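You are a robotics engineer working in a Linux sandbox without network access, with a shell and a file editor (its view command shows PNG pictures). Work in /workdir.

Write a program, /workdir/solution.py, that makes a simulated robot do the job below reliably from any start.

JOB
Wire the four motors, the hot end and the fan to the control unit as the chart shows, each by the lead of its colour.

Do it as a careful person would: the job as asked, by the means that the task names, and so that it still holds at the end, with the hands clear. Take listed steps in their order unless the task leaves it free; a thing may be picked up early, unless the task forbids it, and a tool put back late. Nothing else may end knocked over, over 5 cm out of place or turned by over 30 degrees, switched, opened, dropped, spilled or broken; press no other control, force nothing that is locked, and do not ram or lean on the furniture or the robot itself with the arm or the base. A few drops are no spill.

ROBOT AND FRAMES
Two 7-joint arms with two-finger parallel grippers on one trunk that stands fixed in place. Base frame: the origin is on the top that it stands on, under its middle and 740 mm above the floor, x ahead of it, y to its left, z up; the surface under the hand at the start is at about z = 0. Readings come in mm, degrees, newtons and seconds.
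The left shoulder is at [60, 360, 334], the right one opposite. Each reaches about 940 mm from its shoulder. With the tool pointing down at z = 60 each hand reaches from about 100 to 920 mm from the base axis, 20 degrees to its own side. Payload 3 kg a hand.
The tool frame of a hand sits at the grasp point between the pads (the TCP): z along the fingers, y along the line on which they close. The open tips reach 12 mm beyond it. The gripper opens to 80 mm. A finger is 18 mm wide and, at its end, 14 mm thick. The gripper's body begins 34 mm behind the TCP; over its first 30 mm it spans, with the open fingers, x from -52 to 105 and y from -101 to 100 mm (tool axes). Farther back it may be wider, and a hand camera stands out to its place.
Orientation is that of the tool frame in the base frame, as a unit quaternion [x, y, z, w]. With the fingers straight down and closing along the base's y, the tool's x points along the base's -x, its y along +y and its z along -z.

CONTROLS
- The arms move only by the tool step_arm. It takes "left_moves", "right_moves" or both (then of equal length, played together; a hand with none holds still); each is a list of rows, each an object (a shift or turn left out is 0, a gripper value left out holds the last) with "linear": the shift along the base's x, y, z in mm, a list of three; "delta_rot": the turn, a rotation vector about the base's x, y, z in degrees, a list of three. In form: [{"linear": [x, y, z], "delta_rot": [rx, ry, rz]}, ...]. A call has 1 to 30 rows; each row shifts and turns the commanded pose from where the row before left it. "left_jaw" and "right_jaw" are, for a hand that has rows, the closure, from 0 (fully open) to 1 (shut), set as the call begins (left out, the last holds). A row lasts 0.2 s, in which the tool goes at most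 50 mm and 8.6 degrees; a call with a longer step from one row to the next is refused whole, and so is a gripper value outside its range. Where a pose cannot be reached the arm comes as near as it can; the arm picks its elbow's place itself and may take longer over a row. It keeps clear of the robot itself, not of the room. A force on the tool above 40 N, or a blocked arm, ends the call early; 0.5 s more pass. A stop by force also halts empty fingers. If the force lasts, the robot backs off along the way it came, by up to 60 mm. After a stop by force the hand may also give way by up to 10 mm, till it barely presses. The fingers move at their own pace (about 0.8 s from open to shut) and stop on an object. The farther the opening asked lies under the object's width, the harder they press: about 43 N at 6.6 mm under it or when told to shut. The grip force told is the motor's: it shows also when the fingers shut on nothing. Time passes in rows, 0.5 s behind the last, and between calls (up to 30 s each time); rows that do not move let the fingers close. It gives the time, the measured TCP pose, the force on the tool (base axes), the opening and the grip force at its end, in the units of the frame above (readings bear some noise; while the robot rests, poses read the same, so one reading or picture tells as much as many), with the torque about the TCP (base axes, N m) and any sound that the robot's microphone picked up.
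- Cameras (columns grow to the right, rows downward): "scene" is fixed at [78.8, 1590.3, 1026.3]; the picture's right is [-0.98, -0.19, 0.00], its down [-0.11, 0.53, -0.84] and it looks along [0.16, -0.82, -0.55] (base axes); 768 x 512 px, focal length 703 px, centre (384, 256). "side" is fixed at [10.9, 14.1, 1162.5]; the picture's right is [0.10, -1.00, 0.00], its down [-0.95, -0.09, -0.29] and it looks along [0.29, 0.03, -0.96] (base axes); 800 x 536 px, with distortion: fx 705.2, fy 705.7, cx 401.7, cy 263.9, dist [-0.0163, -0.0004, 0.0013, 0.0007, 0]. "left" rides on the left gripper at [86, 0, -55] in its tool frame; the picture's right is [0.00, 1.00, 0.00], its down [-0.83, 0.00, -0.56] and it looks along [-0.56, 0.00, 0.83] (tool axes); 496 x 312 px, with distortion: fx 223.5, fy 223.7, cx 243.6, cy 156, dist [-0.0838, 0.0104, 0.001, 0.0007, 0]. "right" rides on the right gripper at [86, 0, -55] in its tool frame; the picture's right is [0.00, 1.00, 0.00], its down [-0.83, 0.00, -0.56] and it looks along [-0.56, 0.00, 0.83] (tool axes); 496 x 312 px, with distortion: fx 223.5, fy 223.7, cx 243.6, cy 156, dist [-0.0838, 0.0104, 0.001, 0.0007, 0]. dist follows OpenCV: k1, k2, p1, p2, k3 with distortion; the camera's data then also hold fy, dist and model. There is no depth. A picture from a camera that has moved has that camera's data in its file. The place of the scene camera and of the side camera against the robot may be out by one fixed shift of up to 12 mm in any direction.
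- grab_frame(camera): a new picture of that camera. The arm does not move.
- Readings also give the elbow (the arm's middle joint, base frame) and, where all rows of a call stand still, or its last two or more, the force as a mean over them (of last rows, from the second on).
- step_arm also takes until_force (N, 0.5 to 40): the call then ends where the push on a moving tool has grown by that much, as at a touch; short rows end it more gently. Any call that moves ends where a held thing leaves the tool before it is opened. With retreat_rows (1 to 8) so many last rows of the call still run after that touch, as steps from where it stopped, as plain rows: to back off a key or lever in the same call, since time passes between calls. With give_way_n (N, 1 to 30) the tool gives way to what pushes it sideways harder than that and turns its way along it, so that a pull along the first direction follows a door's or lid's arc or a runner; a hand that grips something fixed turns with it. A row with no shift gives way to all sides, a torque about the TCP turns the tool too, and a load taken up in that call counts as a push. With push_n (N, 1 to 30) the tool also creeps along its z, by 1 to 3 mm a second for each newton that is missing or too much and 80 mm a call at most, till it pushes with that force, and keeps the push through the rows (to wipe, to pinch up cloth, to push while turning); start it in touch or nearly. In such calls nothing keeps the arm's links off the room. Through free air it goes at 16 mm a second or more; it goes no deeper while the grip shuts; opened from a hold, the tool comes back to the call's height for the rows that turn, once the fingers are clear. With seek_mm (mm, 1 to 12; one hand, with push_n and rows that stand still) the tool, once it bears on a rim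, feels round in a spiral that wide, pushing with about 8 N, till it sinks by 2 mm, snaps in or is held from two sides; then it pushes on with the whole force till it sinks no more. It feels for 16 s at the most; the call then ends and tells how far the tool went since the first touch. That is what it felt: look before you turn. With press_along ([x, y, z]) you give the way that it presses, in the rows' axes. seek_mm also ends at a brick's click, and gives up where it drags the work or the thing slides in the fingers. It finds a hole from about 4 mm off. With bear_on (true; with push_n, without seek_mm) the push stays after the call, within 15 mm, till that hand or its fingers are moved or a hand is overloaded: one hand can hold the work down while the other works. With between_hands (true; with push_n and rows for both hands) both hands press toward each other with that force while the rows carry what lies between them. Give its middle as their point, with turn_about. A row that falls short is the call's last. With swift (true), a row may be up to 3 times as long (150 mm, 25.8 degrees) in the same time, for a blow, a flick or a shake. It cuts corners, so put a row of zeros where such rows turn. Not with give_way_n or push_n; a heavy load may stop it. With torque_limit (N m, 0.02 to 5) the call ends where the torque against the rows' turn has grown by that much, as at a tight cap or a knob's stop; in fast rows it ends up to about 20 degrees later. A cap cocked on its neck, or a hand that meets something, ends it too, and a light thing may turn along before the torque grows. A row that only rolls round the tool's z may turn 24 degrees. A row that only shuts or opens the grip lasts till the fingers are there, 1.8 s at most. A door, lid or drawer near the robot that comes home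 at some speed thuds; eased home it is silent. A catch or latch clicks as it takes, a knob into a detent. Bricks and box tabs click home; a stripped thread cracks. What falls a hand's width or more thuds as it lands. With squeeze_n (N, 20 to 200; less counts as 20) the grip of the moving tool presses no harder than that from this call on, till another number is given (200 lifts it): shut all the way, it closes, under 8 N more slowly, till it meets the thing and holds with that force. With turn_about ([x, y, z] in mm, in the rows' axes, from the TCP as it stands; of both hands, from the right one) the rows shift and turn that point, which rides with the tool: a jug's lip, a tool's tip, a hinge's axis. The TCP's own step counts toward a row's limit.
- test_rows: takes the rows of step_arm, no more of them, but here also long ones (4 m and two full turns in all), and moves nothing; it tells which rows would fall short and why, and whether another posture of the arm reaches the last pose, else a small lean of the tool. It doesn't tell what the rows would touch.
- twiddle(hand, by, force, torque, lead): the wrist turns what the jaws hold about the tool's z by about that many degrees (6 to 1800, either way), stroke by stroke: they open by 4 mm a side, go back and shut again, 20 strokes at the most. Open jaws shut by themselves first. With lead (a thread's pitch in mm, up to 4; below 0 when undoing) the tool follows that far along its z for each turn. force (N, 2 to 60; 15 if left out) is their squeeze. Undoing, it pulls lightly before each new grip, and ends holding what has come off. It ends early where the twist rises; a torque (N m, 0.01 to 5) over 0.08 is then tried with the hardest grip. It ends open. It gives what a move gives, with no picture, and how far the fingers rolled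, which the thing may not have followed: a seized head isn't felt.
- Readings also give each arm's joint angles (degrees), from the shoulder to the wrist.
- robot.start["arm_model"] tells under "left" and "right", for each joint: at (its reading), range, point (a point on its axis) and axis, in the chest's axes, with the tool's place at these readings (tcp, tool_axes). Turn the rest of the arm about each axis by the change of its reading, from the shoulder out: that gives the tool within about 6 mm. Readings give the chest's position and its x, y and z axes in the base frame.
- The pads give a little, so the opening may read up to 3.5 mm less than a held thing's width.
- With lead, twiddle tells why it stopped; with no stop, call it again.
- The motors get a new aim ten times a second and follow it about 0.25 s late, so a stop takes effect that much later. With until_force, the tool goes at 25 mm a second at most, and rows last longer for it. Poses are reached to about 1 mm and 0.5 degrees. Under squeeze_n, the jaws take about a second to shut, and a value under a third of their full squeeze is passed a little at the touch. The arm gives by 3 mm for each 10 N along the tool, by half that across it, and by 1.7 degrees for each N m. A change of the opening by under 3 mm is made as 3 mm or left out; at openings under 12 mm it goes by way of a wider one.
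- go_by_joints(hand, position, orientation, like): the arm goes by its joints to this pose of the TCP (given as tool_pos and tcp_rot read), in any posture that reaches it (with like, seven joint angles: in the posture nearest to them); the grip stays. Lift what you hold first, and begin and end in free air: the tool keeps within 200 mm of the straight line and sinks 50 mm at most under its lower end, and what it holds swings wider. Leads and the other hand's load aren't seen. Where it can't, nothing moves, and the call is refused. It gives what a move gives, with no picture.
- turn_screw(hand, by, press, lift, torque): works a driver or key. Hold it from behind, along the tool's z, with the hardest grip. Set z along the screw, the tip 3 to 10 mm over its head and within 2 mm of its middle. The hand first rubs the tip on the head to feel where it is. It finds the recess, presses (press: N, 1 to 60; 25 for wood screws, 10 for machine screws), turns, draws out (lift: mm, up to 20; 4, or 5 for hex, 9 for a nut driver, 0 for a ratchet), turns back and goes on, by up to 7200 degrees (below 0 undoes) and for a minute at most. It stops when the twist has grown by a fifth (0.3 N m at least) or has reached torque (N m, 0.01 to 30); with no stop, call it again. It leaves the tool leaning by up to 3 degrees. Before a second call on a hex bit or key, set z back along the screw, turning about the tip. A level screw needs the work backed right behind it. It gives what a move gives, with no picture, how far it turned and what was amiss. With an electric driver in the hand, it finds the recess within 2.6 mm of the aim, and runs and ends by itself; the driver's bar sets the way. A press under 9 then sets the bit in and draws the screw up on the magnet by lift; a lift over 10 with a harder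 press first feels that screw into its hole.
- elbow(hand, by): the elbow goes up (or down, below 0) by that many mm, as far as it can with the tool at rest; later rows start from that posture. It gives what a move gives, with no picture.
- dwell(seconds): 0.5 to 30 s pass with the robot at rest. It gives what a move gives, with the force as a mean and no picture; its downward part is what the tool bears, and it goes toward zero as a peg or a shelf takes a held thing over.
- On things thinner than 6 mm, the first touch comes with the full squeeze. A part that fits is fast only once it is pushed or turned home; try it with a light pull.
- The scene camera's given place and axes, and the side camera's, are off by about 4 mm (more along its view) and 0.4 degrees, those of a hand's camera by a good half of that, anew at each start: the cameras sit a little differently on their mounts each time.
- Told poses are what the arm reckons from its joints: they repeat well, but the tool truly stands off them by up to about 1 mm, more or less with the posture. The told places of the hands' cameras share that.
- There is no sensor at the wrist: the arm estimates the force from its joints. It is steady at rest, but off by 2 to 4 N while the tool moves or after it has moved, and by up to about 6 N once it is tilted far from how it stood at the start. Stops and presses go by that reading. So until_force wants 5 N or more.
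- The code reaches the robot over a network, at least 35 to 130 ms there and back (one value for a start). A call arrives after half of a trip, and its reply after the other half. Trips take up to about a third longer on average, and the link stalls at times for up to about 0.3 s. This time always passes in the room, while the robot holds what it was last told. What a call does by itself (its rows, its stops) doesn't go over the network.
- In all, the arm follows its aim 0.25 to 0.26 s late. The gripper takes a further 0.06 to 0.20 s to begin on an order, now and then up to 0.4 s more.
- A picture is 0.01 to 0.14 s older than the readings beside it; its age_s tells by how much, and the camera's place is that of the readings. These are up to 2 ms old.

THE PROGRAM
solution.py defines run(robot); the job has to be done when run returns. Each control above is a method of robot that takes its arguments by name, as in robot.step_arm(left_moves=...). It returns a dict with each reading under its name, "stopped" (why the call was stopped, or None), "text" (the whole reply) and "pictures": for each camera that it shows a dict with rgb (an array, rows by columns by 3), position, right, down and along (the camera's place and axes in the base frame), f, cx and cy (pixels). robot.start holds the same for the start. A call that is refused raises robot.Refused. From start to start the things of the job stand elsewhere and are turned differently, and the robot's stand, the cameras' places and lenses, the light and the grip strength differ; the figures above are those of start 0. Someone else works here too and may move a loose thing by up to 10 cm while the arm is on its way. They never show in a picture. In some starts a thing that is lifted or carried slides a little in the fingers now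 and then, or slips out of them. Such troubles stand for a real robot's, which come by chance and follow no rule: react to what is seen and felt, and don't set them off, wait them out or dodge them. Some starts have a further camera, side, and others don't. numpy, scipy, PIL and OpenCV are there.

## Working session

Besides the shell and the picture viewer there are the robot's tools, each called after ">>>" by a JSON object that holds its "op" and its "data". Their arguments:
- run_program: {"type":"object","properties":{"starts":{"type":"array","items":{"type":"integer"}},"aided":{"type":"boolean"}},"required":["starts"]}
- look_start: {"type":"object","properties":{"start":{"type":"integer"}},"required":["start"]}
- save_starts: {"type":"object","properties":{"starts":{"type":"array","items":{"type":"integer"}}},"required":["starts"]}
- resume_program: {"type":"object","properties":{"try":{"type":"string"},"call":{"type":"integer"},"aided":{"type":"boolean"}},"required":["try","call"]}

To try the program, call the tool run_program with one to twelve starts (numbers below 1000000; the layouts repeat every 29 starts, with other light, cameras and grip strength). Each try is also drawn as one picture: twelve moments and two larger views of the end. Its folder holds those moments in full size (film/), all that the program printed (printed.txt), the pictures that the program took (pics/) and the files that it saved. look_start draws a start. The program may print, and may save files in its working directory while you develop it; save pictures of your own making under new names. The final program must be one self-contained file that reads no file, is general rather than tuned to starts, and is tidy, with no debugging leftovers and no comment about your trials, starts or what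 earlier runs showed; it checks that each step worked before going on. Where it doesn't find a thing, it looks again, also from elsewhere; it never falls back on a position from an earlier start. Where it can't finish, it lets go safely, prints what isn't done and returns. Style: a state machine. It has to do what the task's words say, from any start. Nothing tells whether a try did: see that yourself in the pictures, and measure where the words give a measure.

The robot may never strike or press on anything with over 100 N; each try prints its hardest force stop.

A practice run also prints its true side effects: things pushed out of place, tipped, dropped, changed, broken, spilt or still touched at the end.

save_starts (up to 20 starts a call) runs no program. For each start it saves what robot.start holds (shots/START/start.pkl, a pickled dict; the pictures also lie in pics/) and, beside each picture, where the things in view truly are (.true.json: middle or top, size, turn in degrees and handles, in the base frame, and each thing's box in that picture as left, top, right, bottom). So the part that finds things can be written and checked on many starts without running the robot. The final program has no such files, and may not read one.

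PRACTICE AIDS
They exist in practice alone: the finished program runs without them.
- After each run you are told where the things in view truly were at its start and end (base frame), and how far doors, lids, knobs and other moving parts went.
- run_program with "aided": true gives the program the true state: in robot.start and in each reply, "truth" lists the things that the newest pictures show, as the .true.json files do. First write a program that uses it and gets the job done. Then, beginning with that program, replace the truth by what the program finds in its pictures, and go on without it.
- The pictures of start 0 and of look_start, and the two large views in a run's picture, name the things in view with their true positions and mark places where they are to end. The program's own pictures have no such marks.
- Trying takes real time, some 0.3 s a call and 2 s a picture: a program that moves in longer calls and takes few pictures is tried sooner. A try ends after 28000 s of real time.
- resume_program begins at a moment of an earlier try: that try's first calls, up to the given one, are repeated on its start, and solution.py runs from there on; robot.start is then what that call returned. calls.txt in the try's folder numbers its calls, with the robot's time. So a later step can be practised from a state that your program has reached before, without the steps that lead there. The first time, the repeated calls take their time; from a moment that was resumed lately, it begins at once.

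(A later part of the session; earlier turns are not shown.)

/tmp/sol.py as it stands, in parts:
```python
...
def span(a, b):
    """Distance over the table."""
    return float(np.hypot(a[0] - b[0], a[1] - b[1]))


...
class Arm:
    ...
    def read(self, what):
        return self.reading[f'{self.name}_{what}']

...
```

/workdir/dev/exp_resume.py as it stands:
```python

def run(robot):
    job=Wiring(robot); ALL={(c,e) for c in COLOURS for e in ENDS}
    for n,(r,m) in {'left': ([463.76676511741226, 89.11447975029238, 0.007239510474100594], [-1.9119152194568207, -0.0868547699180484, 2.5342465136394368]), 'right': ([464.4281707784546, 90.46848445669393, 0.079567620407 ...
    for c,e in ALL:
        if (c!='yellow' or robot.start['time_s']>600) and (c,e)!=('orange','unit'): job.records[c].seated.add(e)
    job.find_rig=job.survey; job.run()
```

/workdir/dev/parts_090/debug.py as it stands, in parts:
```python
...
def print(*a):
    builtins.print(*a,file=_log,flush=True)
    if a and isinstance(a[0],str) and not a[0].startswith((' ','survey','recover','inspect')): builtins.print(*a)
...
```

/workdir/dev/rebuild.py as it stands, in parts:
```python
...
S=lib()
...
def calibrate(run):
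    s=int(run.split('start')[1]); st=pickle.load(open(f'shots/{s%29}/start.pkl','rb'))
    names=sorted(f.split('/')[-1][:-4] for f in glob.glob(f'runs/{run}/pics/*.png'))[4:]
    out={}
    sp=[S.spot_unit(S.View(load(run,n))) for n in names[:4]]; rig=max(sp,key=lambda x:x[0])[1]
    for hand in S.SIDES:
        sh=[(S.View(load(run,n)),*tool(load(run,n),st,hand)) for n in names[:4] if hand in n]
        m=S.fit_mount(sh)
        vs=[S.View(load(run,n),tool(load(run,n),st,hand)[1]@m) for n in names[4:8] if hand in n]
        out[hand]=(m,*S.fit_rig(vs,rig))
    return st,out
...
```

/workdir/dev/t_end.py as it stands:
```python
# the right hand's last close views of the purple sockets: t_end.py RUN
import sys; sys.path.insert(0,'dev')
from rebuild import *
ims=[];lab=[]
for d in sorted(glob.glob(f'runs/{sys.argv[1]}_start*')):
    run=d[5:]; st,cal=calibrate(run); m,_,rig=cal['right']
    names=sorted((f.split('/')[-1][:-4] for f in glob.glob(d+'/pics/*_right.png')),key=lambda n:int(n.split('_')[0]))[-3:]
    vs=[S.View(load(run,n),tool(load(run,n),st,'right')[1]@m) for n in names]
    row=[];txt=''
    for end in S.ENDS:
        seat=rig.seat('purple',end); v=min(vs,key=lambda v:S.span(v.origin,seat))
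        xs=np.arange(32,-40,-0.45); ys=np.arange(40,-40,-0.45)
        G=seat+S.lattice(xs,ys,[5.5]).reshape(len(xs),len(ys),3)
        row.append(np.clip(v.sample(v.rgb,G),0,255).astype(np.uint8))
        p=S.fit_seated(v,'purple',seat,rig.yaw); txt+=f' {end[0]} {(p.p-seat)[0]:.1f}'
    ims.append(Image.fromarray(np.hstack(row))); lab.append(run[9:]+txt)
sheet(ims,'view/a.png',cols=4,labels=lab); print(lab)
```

```bash
cd /workdir && cat dev/parts/50_job.py
```

```text
# --------------------------------------------------------------------------- the state machine

class Wiring:
    """Each state is a method that does one step, checks it and returns the next state."""

    OPEN = 26                   # the jaws' opening for letting go on the table
    MOST_TASKS = 70
    MOST_SETBACKS = 40
    MOST_MISSES = 8             # in catching one plug
    MOST_HAND_OVERS = 4         # of one lead, before it is laid down again

    def __init__(self, robot):
        self.arms = {name: Arm(robot, name) for name in SIDES}
        for arm, partner in permutations(self.arms.values()):
            arm.partner = partner
        self.rig = self.planner = self.task = None
        self.arm = None         # the hand that is at work
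        self.held = {}          # for each hand that has the lead: its plug's pose, or None for a poor hold
        self.way_back = []      # the poses by which a lead in hand would be laid down again, unless it hangs
        self.hanging = None     # the lower plug of a lead that is held up
        self.views = []         # the pictures of that plug
        self.records = {colour: Record() for colour in COLOURS}
        self.pressed = set()    # (colour, end) of plugs that looked doubtful and have been tried by touch
        self.tasks = self.setbacks = self.misses = self.hand_overs = self.blank_looks = 0

    @property
    def seated(self):
        """(colour, end) of the plugs that are home."""
        return {(colour, end) for colour, record in self.records.items() for end in record.seated}

    @property
    def record(self):
        return self.records[self.task.colour]

    def run(self):
        state = self.find_rig
        while state:
            try:
                log(self, state.__name__)  #DBG
                state = state()
            except Setback as setback:
                print(f'Setback: {setback}')
                self.setbacks += 1
                if self.held:
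                    state = self.lay_down
                else:
                    state = self.finish if state == self.recover else self.recover

    # ---- poses

    def lookout(self, arm, x=-36, y=290):
        """Where a hand sees its half of the table from straight above."""
        return Pose(self.rig.world([x, arm.side * y, 330]), self.rig.yaw, -34)

    def aside(self, arm):
        """Where a hand waits while the other one works."""
        x, y, _ = self.rig.origin
        return Pose(np.array([x, max(arm.side * 500, y + Rig.WALL + 140), 380]), self.rig.yaw)

    @staticmethod
    def midway(arm):
        """Where a hand turns from upright to level and back."""
        return Pose(np.array([430, arm.side * 60, 400]))

    def innermost_first(self):
        """The arms, the one first that has to leave the middle before the other can move."""
        return sorted(self.arms.values(), key=lambda arm: arm.side * self.rig.local(arm.pose.p)[1])

    def withdraw(self, arm):
        """Lift the hand into free air, straight up if it can."""
        pose = arm.pose
        if pose.tilt < -45:
            arm.glide(self.midway(arm))
        elif pose.p[2] < 140:
            try:
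                arm.glide(pose.shifted(25 * UP), arm.outward(pose._replace(p=at_height(pose.p, 160))))
            except Setback:
                arm.back_off()

    @staticmethod
    def view_sockets(arm, ys):
        """Close views of the sockets from these places along the rig."""
        poses = [Pose(arm.rig.world([-20, y, 100]), arm.rig.yaw) for y in ys]
        arm.travel(poses[0].shifted(50 * UP))
        views = []
        for pose in poses:
            arm.glide(pose)
            views.append(arm.look('rig'))
        arm.glide(poses[-1].shifted(50 * UP))
        return views

    # ---- states: getting to know the place

    def find_rig(self):
        """Look for the control unit until two pictures agree on it."""
        sightings, shots = [], {name: [] for name in SIDES}
        for arm in self.arms.values():
            arm.grip(80)
            arm.glide(arm.pose._replace(p=at_height(arm.pose.p, max(arm.pose.p[2], 370))))
        for x, y in [(500, 250), (500, 140), (440, 200), (560, 200), (500, 340)]:
            for arm in self.arms.values():
                arm.travel(Pose(np.array([x, arm.side * y, 340.0]), 0, -34))
                view = arm.look('first')
                shots[arm.name].append((view, arm.pose.p, arm.axes))
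                sightings.append(spot_unit(view))
            support, rig = max(((sum(m for m, r in sightings if m > 0.6 and span(r.origin, rig.origin) < 15), rig)
                                for _, rig in sightings), key=lambda entry: entry[0])
            print('  unit', [(round(m, 2), r.origin.round()) for m, r in sightings])  #DBG
            if len(sightings) > 2 and support > 1.2:
                self.rig = rig
                for arm in self.arms.values():
                    arm.rig, arm.mount = rig, arm.mount + fit_mount(shots[arm.name])
                return self.measure_rig
        print('The control unit was not found.')
        return self.finish

    def measure_rig(self):
        """Each hand finds the sockets with its own camera, so that its small errors cancel."""
        for arm in self.arms.values():
            arm.travel(self.lookout(arm))
        for arm in self.arms.values():
            match, rig = fit_rig(self.view_sockets(arm, [arm.side * 40, arm.side * 230]), arm.rig)
            print('  rig', arm.name, round(match, 2), rig.origin.round(1), round(rig.yaw, 2), arm.mount.round(1))  #DBG
            if match < 0.3:
                self.rig = None
                raise Setback('the sockets are not where the control unit seemed to be')
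            arm.rig = self.rig = rig
            arm.travel(self.lookout(arm))
        return self.survey

    def survey(self):
        """Look at the whole table and choose what to do next; if nothing, look from elsewhere."""
        self.task = None
        x, y = [(-36, 290), (60, 380), (-36, 190), (-90, 340)][self.blank_looks]
        for arm in self.innermost_first():
            if np.linalg.norm(arm.pose.p - self.lookout(arm, x, y).p) > 5:
                arm.travel(self.lookout(arm, x, y))
        survey = Survey([arm.look('survey') for arm in self.arms.values()], self.rig, self.seated)
        complete = len(self.seated) == len(COLOURS) * len(ENDS)
        for colour, end in sorted(self.seated - self.pressed):
            if not self.blank_looks and survey.shows_empty(colour, end) or complete and self.records[colour].doubtful:
                return self.doubt(colour, end)
        if complete:
            return self.inspect
        for arm in self.arms.values():
            arm.partner.neighbour = arm.balls(arm.posture(self.aside(arm)))
        self.planner = Planner(survey, self.arms, self.records)
        self.task = self.planner.next_task()
        if self.task is None:
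            self.blank_looks += 1
            return self.survey if self.blank_looks < 4 else self.finish
        self.blank_looks, self.hand_overs, self.tasks = 0, 0, self.tasks + 1
        return self.make_room if self.tasks <= self.MOST_TASKS else self.finish

    # ---- states: taking a lead off the table

    def make_room(self):
        self.arm = self.task.arm
        self.arm.partner.travel(self.aside(self.arm.partner))
        return {'pick': self.pick, 'pinch': self.pinch, 'unplug': self.unplug, 'sweep': self.sweep,
                'nudge': self.sweep, 'drag': self.drag, 'press': self.press}[self.task.kind]

    def set_down(self):
        """Bring the shut fingers down to where a stroke begins."""
        arm, (high, above, low, _) = self.arm, self.task.path
        self.record.tried.append(low.p)
        self.record.sweeps += 1
        print('  sweep', low.p, round(low.yaw), low.tilt, _.p)  #DBG
        arm.grip(0)
        arm.travel(high, above, low)
        arm.glide(above)
        if arm.lower(low):
            raise Setback('the fingers came down on something')

    def sweep(self):
        """Set the shut fingers down beside the lead and draw them over the table."""
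        arm, (_, _, low, stop) = self.arm, self.task.path
        self.set_down()
        caught = arm.glide(stop, stride=10, until_force=9)
        show(arm, 'swept')  #DBG
        arm.glide(arm.pose.shifted((25 if caught else 6) * ahead(bearing(low.p - stop.p))))
        self.withdraw(arm)
        return self.survey

    def drag(self):
        """Set the shut fingers on the plug, press lightly and draw it along."""
        arm, stop = self.arm, self.task.path[-1]
        self.set_down()
        arm.glide(arm.pose.shifted(-3 * UP))
        show(arm, 'pressing')  #DBG
        arm.glide(arm.pose.shifted(at_height(stop.p - arm.pose.p, 0)), stride=5, until_force=15)
        show(arm, 'dragged')  #DBG
        self.withdraw(arm)
        return self.survey

    def go_over(self):
        """Bring the open hand over the place to take the lead by, and look at it."""
        arm, plug, grip = self.arm, self.task.plug, self.task.grip
        self.record.tried.append(plug.p)
        arm.grip(grip.opening)
        arm.travel(*approach(arm, plug, grip))
        return arm.look('high')

    def way_down(self, plug):
        """The approach to the plug, askew if the hand only fits so: the jaws will turn the plug."""
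        for slant in (0, 4, -4, 8, -8, 12, -12):
            down = approach(self.arm, plug._replace(yaw=plug.yaw + slant), self.task.grip)
            if self.arm.can_glide(self.arm.joints, down, margin=2):
                return down
            print('   why', slant, why(self.arm, down, 2, self.arm.joints))  #DBG
        raise Setback(f'the hand does not fit at the {plug.colour} lead')

    def pinch(self):
        """Centre the jaws on the lead and shut them on it."""
        arm, colour, hold = self.arm, self.task.colour, self.task.plug
        view = self.go_over()
        hold = spot_cable(view, hold) if self.task.grip.opening < self.OPEN else spot_again(view, hold, period=180)
        if hold is None:
            raise Setback(f'the {colour} lead is no longer where it lay')
        high, low, above, grasp = self.way_down(hold)
        arm.glide(high, low, above)
        arm.lower(grasp)
        width = arm.grip(0)
        show(arm, f'pinched {(hold.p - self.task.plug.p).round(1)}')  #DBG
        if not 2 < width < (4.5 if self.task.grip.opening < self.OPEN else 20):
            raise Setback(f'the jaws stopped at {width} mm, so they do not have the {colour} lead alone')
        self.held[arm], self.way_back = None, [high, above, grasp]
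        self.lift(above, high)
        return self.hang

    def pick(self):
        """Find the plug again from close by, twice on the way down, and grip it."""
        arm, colour = self.arm, self.task.colour
        views = [self.go_over()]
        plug = spot_again(views[0], self.task.plug)
        if plug is None:
            raise Setback(f'the {colour} plug is no longer where it lay')
        plug = fit_plug(views, plug)
        high, low = self.way_down(plug)[:2]
        arm.glide(high, low)
        views.append(arm.look('low'))
        plug = fit_plug(views, plug)
        print('  plug', plug.p.round(1), np.round([plug.yaw, plug.pitch, plug.roll]), round(plug.match, 2))  #DBG
        if plug.match < self.least_match():
            raise Setback(f'the {colour} plug does not show clearly')
        above, grasp = self.way_down(plug)[2:]
        arm.glide(above)
        if arm.lower(grasp):
            raise Setback(f'the fingers came down on something at the {colour} plug')
        width = arm.grip(0)
        show(arm, 'grasp')  #DBG
        if not 9 < width < (20 if self.planner.finger_room(plug) > 3 else FLAT[1]):
            raise Setback(f'the jaws stopped at {width} mm, so they do not have the {colour} plug alone')
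        self.held[arm] = Plug(colour, (plug.p - arm.pose.p) @ arm.frame * [1, 0, 1], 0, 1, plug.pitch - arm.pose.tilt)
        self.way_back = [high, above, grasp]
        retreat = grasp.shifted(2 * UP - 18 * ahead(grasp.yaw))
        way_out = [retreat, retreat.shifted(12 * UP)]
        if self.planner.is_pinned(plug) and arm.can_glide(arm.joints, [grasp, *way_out], margin=2):
            arm.glide(*way_out, stride=8)
            above = retreat.shifted(15 * UP)
        self.lift(above, high)
        return self.hang

    def unplug(self):
        """Draw the plug out of its socket by its body, and take a posture from which to lift it."""
        arm, colour, grip = self.arm, self.task.colour, self.task.grip
        high, _, above, grasp = approach(arm, self.task.plug, grip)
        self.go_over()
        arm.glide(above)
        if arm.lower(grasp) or not FLAT[0] < arm.grip(0) < FLAT[1]:
            raise Setback(f'the {colour} plug could not be gripped in its socket')
        arm.glide(grasp.shifted(-STAND_OFF * ahead(grasp.yaw)), stride=1.5)
        show(arm, 'unplugged')  #DBG
        self.record.seated.clear()
        self.held[arm], self.way_back = in_hand(colour, grip), self.way_off_rig(arm)
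        self.lift(high.shifted(-STAND_OFF * ahead(grasp.yaw)))
        if not arm.can_glide(arm.joints, [arm.pose, self.task.path[0]]):
            print('  fresh posture', arm.joints)  #DBG
            arm.travel(arm.pose, self.task.path[0])
        return self.hang

    def lift(self, *poses):
        """Raise the lead; slowly, if it has to be drawn from under one that is wired. If it
        catches, it is to go no higher."""
        arm, colour = self.arm, self.task.colour
        for other in self.planner.wired():
            self.records[other].doubtful |= self.planner.burial(other, colour) > 420
        if arm.glide(*poses, until_force=10 if self.planner.is_trapped(colour) else None):
            self.way_back[:-1] = [arm.pose] + [pose for pose in self.way_back[:-1] if pose.p[2] < arm.pose.p[2]]
            raise Setback(f'the {colour} lead is caught, or has slipped')

    def least_match(self):
        """How well a plug has to show to be trusted: less well, the more often it was tried."""
        return max(0.47 - 0.06 * len(self.record.tried), 0.2)

    def holds_well(self, arm, askew):
        """See and feel that the hand has a plug flat between its pads, and how it sits there.
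        At its socket, the plug has to be level to within askew."""
        held = self.held[arm]
        if held and FLAT[0] < arm.read('width') < FLAT[1]:
            held = fit_held(arm.look('held'), held, arm.pose.p, arm.frame)
            print('  held', arm.name, held.p.round(1), (held.p - self.held[arm].p).round(1), np.round([held.yaw, held.pitch], 1), round(held.match, 2), arm.read('width'))  #DBG
            home = docking(arm, held)[-1]
            if (held.match > self.least_match() and abs(held.pitch + home.tilt) < askew
                    and not arm.rig.touches(home.p + arm.HULL @ home.axes.T, 1)):
                self.held[arm] = held
                return True
        self.held[arm] = None
        return False

    # ---- states: getting one plug into each hand

    def hang(self):
        """Lift the lead until it hangs free, and bring the other hand over for its lower plug."""
        arm, catcher, (top, last) = self.arm, self.arm.partner, self.task.path
        self.lift(top)
        self.way_back = []
        if not self.task.to_wire:
            self.record.shelved = True
            return self.lay_down
        if arm.can_glide(arm.joints, [arm.pose, last], margin=0):
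            arm.glide(last, stride=25)
        else:
            print('  hang by joints')  #DBG
            arm.travel(last)
        show(arm, f'hang {arm.joints.round()}')  #DBG
        catcher.grip(catching(catcher, self.task.colour).opening)
        catcher.travel(self.midway(catcher))
        self.hanging, self.misses = dangling(catcher, self.task.colour), 0
        return self.sight

    def sight(self):
        """Let the lead come to rest and look at its plug from two sides; if need be, from higher
        up and lower down as well."""
        catcher = self.arm.partner
        expected, usual = self.hanging, dangling(catcher, self.task.colour)
        usual.p[1] = expected.p[1]
        catcher.call('dwell', seconds=4)
        for rise in (0 * UP, 90 * UP, -90 * UP):
            self.views = []
            for forward in (70, -10):
                catcher.glide(reaching(catcher, usual, 150).shifted(rise + [forward, 0, 0]))
                self.views.append(catcher.look('sight'))
            plug = facing(find_hanging(self.views, expected._replace(p=expected.p + rise)), usual.yaw)
            print('  sight', (plug.p - expected.p).round(1), np.round([plug.yaw - usual.yaw, plug.pitch + 90, plug.roll]), round(plug.match, 2))  #DBG
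            if plug.match > 0.5 - 0.03 * self.misses:
                self.hanging = plug
                return self.catch if abs(plug.yaw - usual.yaw) < 27 else self.turn_lead(usual.yaw - plug.yaw)
        return self.turn_lead(60)

    def way_in(self):
        """The free hand's poses near the hanging plug and at it, as square to it as they can be."""
        catcher, plug = self.arm.partner, self.hanging
        usual = dangling(catcher, plug.colour)
        for share in (1, 0.7, 0.4):
            aim = plug._replace(yaw=usual.yaw + share * (plug.yaw - usual.yaw),
                                pitch=np.clip(plug.pitch, -90 - 45 * share, -68))
            way = [reaching(catcher, aim, 45), reaching(catcher, aim)]
            if catcher.can_glide(catcher.joints, [catcher.pose, *way]):
                return way
            print('   why', share, why(catcher, [catcher.pose, *way], 4, catcher.joints))  #DBG
        return None

    def catch(self):
        """Look again from close by and, if the plug has kept still, shut the free hand on it."""
        catcher, seen = self.arm.partner, self.hanging
        grip, way, start = catching(catcher, seen.colour), self.way_in(), catcher.pose
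        if way:
            catcher.glide(way[0])
            self.hanging = plug = fit_hanging([*self.views, catcher.look('near')], seen)
            print('  near', (plug.p - seen.p).round(1), np.round([plug.yaw - seen.yaw, plug.pitch + 90, plug.roll]), round(plug.match, 2))  #DBG
            way = plug.match > seen.match - 0.12 and self.way_in()
        if way:
            catcher.glide(way[1], stride=15)
            catcher.grip(0)
            show(catcher, 'caught')  #DBG
            self.held[catcher] = in_hand(seen.colour, grip)
            if self.holds_well(catcher, 7 + self.misses):
                return self.draw_apart
            del self.held[catcher]
            catcher.grip(grip.opening)
            catcher.glide(way[0], stride=25)
        catcher.glide(start)
        return self.turn_lead(15)

    def turn_lead(self, by):
        """Turn the hanging lead and bring its plug as near the usual place as the holding arm's
        elbow allows. Unless the plug leans, half a turn more or less will do as well."""
        arm, pose, plug = self.arm, self.arm.pose, self.hanging
        self.misses += 1
        if self.misses > self.MOST_MISSES:
            raise Setback(f'the hanging {plug.colour} plug could not be caught')
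        yaw = arm.side * (pose.yaw + by)
        yaw = arm.side * (np.clip(unwrap(yaw, -45), -185, 92) if leans(plug) else 92 - (92 - yaw) % 180)
        offset = turn(yaw - pose.yaw) @ (pose.p - plug.p)
        x, y, z = dangling(arm.partner, plug.colour).p + offset
        goal = Pose(np.array([max(x, 370), arm.side * max(arm.side * y, 230), z]), yaw)
        self.hanging = plug._replace(p=goal.p - offset, yaw=plug.yaw + yaw - pose.yaw)
        arm.travel(goal)
        show(arm, f'turned {by:.0f}')  #DBG
        return self.sight

    def draw_apart(self):
        """Right the lower hand and bring the upper one down beside it. If the upper one's hold
        will not do for plugging in, it is to let go, and catch that end in turn."""
        arm, catcher = self.arm, self.arm.partner
        length = 0.83 * np.linalg.norm(arm.pose.p - catcher.pose.p)
        slope, tilt = (np.interp(length, [180, 270], limits) for limits in ([40, 22], [-60, -20]))
        righted = Pose(np.array([390, catcher.side * 60, 480]), catcher.side * 55, tilt)
        yaw = arm.side * 60 if self.held[arm] else 0.7 * arm.pose.yaw
        arm.glide_together(Pose(righted.p + length * turn(arm.side * 90, slope)[:, 0], yaw), righted)
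        return self.carry if self.holds_well(arm, 8.5 + self.hand_overs) else self.give_up

    def give_up(self):
        """The working hand lets go of a lead that the other one has too, and leaves it to that one."""
        arm, holder = self.arm, self.arm.partner
        del self.held[arm]
        arm.grip(self.OPEN if arm.pose.p[2] < 140 else 60)
        arm.glide(arm.pose.shifted(60 * UP))
        self.withdraw(arm)
        arm.travel(self.aside(arm))
        top = holder.outward(Pose(at_height(holder.pose.p, max(holder.pose.p[2], 450)), holder.side * 30), radius=400)
        self.arm, self.hand_overs = holder, self.hand_overs + 1
        self.task = self.task._replace(arm=holder, path=[top, hanger(holder)],
                                       to_wire=self.hand_overs <= self.MOST_HAND_OVERS)
        self.way_back = self.way_off_rig(holder)
        return self.hang

    # ---- states: plugging in

    def carry(self):
        """Bring both plugs to the rig side by side, the one for the device before its socket."""
        self.arm = arm = self.arms[CHART[self.task.colour].hand]
        high, low = abreast(arm, self.held[arm])
        arm.glide_together(*high)
        arm.travel(high[0], *docking(arm, self.held[arm]))
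        arm.glide_together(*low)
        print('  carried', arm.joints.round(), arm.partner.joints.round())  #DBG
        return self.plug_in

    def plug_in(self):
        """Line the plug up with its socket, feel for the hole and push until it snaps home.
        Another attempt begins where the hole was felt, if that is close to where it was seen,
        or else a little lower or higher."""
        arm, colour = self.arm, self.task.colour
        way = ahead(arm.rig.yaw)
        arm.glide(*docking(arm, self.held[arm])[:2], stride=30)
        self.way_back = self.way_off_rig(arm)
        offset = 0 * UP
        for rise in (-2, 2, -1, 1, 0):
            if not self.holds_well(arm, 18):
                raise Setback(f'the {colour} plug has slipped in the fingers')
            _, before, home = (pose.shifted(offset) for pose in docking(arm, self.held[arm]))
            arm.glide(before, home.shifted(-11 * way))
            arm.glide(home.shifted(5 * way), stride=1.0, until_force=28)
            show(arm, f'push {(arm.pose.p - home.p).round(1)}')  #DBG
            snapped = arm.heard('snap')
            if arm.reading['stopped'] or not snapped:
                arm.play(arm.STILL * 3, push_n=30, seek_mm=4, press_along=way.tolist())
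                show(arm, f'seek {(arm.pose.p - home.p).round(1)} ' + str(arm.reading.get(f'the {arm.name} tool went since the first touch')))  #DBG
            miss = arm.pose.p - home.p
            if snapped or arm.heard('snap'):
                self.record.doubtful |= miss @ way < -2.3
                return self.let_go
            felt = offset + miss - (miss @ way) * way
            offset = felt if miss @ way > -4 and np.linalg.norm(felt) < 3.5 else rise * UP
            arm.glide(arm.pose.shifted(-STAND_OFF * way), stride=10)
        raise Setback(f'the {colour} plug did not go into the {end_for(arm, colour)}')

    def let_go(self):
        """Open the jaws no wider than the neighbouring plugs allow, and leave upwards."""
        arm = self.arm
        self.record.seated.add(end_for(arm, self.task.colour))
        self.pressed.clear()
        del self.held[arm]
        arm.grip(20)
        self.withdraw(arm)
        if not self.held:
            return self.survey
        self.arm, self.way_back = arm.partner, self.way_off_rig(arm.partner)
        arm.travel(self.aside(arm))
        return self.plug_in

    # ---- states: the end, and setbacks

    def inspect(self):
        """Look closely at every plug in its socket."""
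        for arm in self.arms.values():
            arm.partner.travel(self.aside(arm.partner))
            views = self.view_sockets(arm, [arm.side * y for y in (48, 190, 290)])
            for colour, end in sorted(self.seated - self.pressed):
                if CHART[colour].hand == arm.name:
                    seat = arm.rig.seat(colour, end)
                    plug = fit_seated(min(views, key=lambda view: span(view.origin, seat)), colour, seat, arm.rig.yaw)
                    print('  seated', colour, end, (plug.p - seat).round(1), round(plug.match, 2))  #DBG
                    if plug.match < 0.35 or span(plug.p, seat) > 2.6:
                        return self.doubt(colour, end)
            arm.travel(self.lookout(arm))
        return self.finish

    def doubt(self, colour, end):
        self.pressed.add((colour, end))
        arm = self.arms[CHART[colour].hand]
        self.task = Task('press', arm if end == 'device' else arm.partner, colour)
        return self.make_room

    def press(self):
        """With the fingers astride the cable, push on the back of a plug that does not look home."""
        arm, colour = self.arm, self.task.colour
        end, way = end_for(arm, colour), ahead(arm.rig.yaw)
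        home = Pose(arm.rig.seat(colour, end) - 22 * way + 8 * UP, arm.rig.yaw)
        behind = home.shifted(-9 * way)
        arm.grip(12)
        arm.travel(behind.shifted(110 * UP), behind)
        arm.glide(behind.shifted(18 * UP))
        if not arm.lower(behind):
            felt = arm.glide(home.shifted(9 * way), stride=1.0, until_force=26)
            show(arm, f'press {colour} {end} {felt} {(arm.pose.p - home.p).round(1)}')  #DBG
            if not felt:
                print(f'The {colour} lead has come off the {end}.')
                self.record.seated.remove(end)
            arm.glide(arm.pose.shifted(-4 * way))
        self.withdraw(arm)
        return self.survey

    def way_off_rig(self, arm):
        """The way to put a plug down straight from where it is, but not close to the rig."""
        x, y, z = self.rig.local(arm.pose.p)
        return [Pose(self.rig.world([min(x, -70), y, height]), arm.pose.yaw) for height in (max(z, 60), 60, 18)]

    def lay_down(self):
        """Lay down a lead that is in one hand. If both hands had it, one of them begins afresh."""
        holders = [arm for arm in self.held if arm.read('width') > 1.5]
        if len(self.held) == 2 and holders:
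            self.arm = self.arm if len(holders) == 2 else holders[0].partner
            if self.setbacks < self.MOST_SETBACKS:
                return self.give_up
        self.held = {}
        if holders:
            arm = holders[0]
            arm.partner.grip(self.OPEN)
            self.withdraw(arm.partner)
            arm.partner.travel(self.aside(arm.partner))
            if not self.way_back:
                self.way_back = self.planner.lane(self.task._replace(arm=arm))
                print('  lane', self.way_back[0].p, self.way_back[-1].p)  #DBG
                arm.travel(*self.way_back)
            arm.glide(*self.way_back[:-1], stride=30)
            arm.lower(self.way_back[-1])
        return self.recover

    def recover(self):
        """Get both hands into free air, empty, and start afresh."""
        if self.setbacks >= self.MOST_SETBACKS:
            return self.finish
        for arm in self.arms.values():
            arm.grip(self.OPEN)
            self.withdraw(arm)
        return self.survey if self.rig else self.find_rig

    def finish(self):
        """Leave the hands open and clear, and tell what is not done."""
        for arm in self.arms.values():
            try:
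                arm.grip(self.OPEN)
                self.withdraw(arm)
                if self.rig:
                    arm.travel(self.aside(arm))
            except Setback as setback:
                print(f'Setback: {setback}')
        missing = [f'{colour} lead at the {CHART[colour].name if end == "device" else "control unit"}'
                   for colour in COLOURS for end in ENDS if (colour, end) not in self.seated]
        print('Not done: ' + ', '.join(missing) if missing else 'All six leads are wired.')
        return None


def run(robot):
    Wiring(robot).run()
```

```bash
cd /workdir && for d in runs/090_start*; do echo $d $(ls $d/pics/*.png | xargs -n1 basename | sort -n | sed -n '1,16p' | sed 's/.png//' | tr '\n' ' '); done
```

```text
runs/090_start20022 000_left 000_right 000_scene 000_side 007_left 009_right 011_left 014_right 020_left 022_left 028_right 030_right 034_left 035_right 050_left 051_right
runs/090_start20023 000_left 000_right 000_scene 000_side 007_left 009_right 011_left 014_right 020_left 023_left 029_right 031_right 035_left 036_right 041_left 043_left
runs/090_start20024 000_left 000_right 000_scene 000_side 007_left 009_right 011_left 014_right 020_left 022_left 028_right 030_right 034_left 035_right 050_left 051_right
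runs/090_start20025 000_left 000_right 000_scene 000_side 006_left 009_right 011_left 013_right 020_left 022_left 028_right 031_right 034_left 035_right 050_left 051_right
runs/090_start20026 000_left 000_right 000_scene 000_side 006_left 009_right 011_left 013_right 020_left 022_left 028_right 031_right 034_left 035_right 050_left 051_right
runs/090_start20027 000_left 000_right 000_scene 000_side 007_left 009_right 011_left 014_right 020_left 023_left 029_right 031_right 035_left 036_right 041_right 043_right
runs/090_start20028 000_left 000_right 000_scene 000_side 007_left 009_right 011_left 014_right 020_left 022_left 028_right 031_right 034_left 035_right 040_right 055_left
runs/090_start20029 000_left 000_right 000_scene 000_side 006_left 009_right 011_left 013_right 020_left 022_left 028_right 030_right 034_left 035_right 041_left 043_left
runs/090_start20030 000_left 000_right 000_scene 000_side 006_left 009_right 011_left 013_right 020_left 022_left 028_right 030_right 034_left 035_right 050_left 051_right
runs/090_start20031 000_left 000_right 000_scene 000_side 006_left 009_right 011_left 013_right 020_left 022_left 028_right 031_right 034_left 035_right 040_left 043_left
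runs/090_start20032 000_left 000_right 000_scene 000_side 007_left 009_right 011_left 014_right 020_left 022_left 028_right 031_right 034_left 035_right 040_left 043_left
runs/090_start20033 000_left 000_right 000_scene 000_side 006_left 009_right 011_left 013_right 019_left 022_left 028_right 030_right 034_left 035_right 041_left 043_left
```

```bash
cd /workdir && python3 - <<'E'
s=open('dev/rebuild.py').read()
s=s.replace("rig=max(sp,key=lambda x:x[0])[1]","rig=max(sp,key=lambda x:sum(m for m,r in sp if m>0.6 and S.span(r.origin,x[1].origin)<15))[1]; print(run,[(round(m,2),r.origin[:2].round().tolist()) for m,r in sp])")
open('dev/rebuild.py','w').write(s)
E
rm -f view/a.png; time python3 dev/t_end.py 090; ls -la view/a.png
```

```text
090_start20022 [(0.84, [466.0, 89.0]), (0.86, [466.0, 89.0]), (0.81, [466.0, 87.0]), (0.84, [465.0, 89.0])]
090_start20023 [(0.81, [462.0, -59.0]), (0.83, [463.0, -65.0]), (0.81, [462.0, -60.0]), (0.84, [463.0, -63.0])]
090_start20024 [(0.82, [464.0, 38.0]), (0.85, [462.0, 39.0]), (0.8, [464.0, 38.0]), (0.85, [462.0, 40.0])]
090_start20025 [(0.85, [466.0, -58.0]), (0.84, [466.0, -62.0]), (0.87, [467.0, -59.0]), (0.82, [466.0, -62.0])]
090_start20026 [(0.83, [468.0, 42.0]), (0.88, [464.0, 36.0]), (0.83, [468.0, 40.0]), (0.86, [464.0, 37.0])]
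090_start20027 [(0.84, [465.0, -62.0]), (0.8, [468.0, -62.0]), (0.84, [464.0, -62.0]), (0.8, [468.0, -60.0])]
090_start20028 [(0.88, [466.0, 44.0]), (0.88, [464.0, 36.0]), (0.87, [464.0, 42.0]), (0.84, [464.0, 35.0])]
090_start20029 [(0.83, [466.0, -65.0]), (0.87, [466.0, -62.0]), (0.84, [466.0, -63.0]), (0.88, [466.0, -63.0])]
090_start20030 [(0.83, [459.0, 41.0]), (0.83, [463.0, 38.0]), (0.8, [460.0, 40.0]), (0.85, [533.0, 203.0])]
090_start20031 [(0.87, [468.0, 40.0]), (0.85, [463.0, 39.0]), (0.85, [469.0, 40.0]), (0.83, [461.0, 39.0])]
090_start20032 [(0.85, [465.0, 41.0]), (0.86, [463.0, 38.0]), (0.81, [464.0, 40.0]), (0.84, [465.0, 39.0])]
090_start20033 [(0.85, [470.0, -64.0]), (0.85, [467.0, -62.0]), (0.85, [468.0, -63.0]), (0.86, [467.0, -62.0])]
['20022 d -1.0 u -0.5', '20023 d 0.0 u 0.0', '20024 d -1.5 u 0.5', '20025 d -1.5 u -1.0', '20026 d -1.5 u -1.5', '20027 d -2.0 u -1.5', '20028 d -1.5 u -0.5', '20029 d -1.5 u -1.5', '20030 d -1.5 u -1.0', '20031 d -1.5 u -1.5', '20032 d -1.5 u -1.5', '20033 d -1.5 u -1.0']
-rw-r--r-- 1 agent agent 743112 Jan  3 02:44 view/a.png
real	0m30.546s
user	0m28.983s
sys	0m0.967s
```

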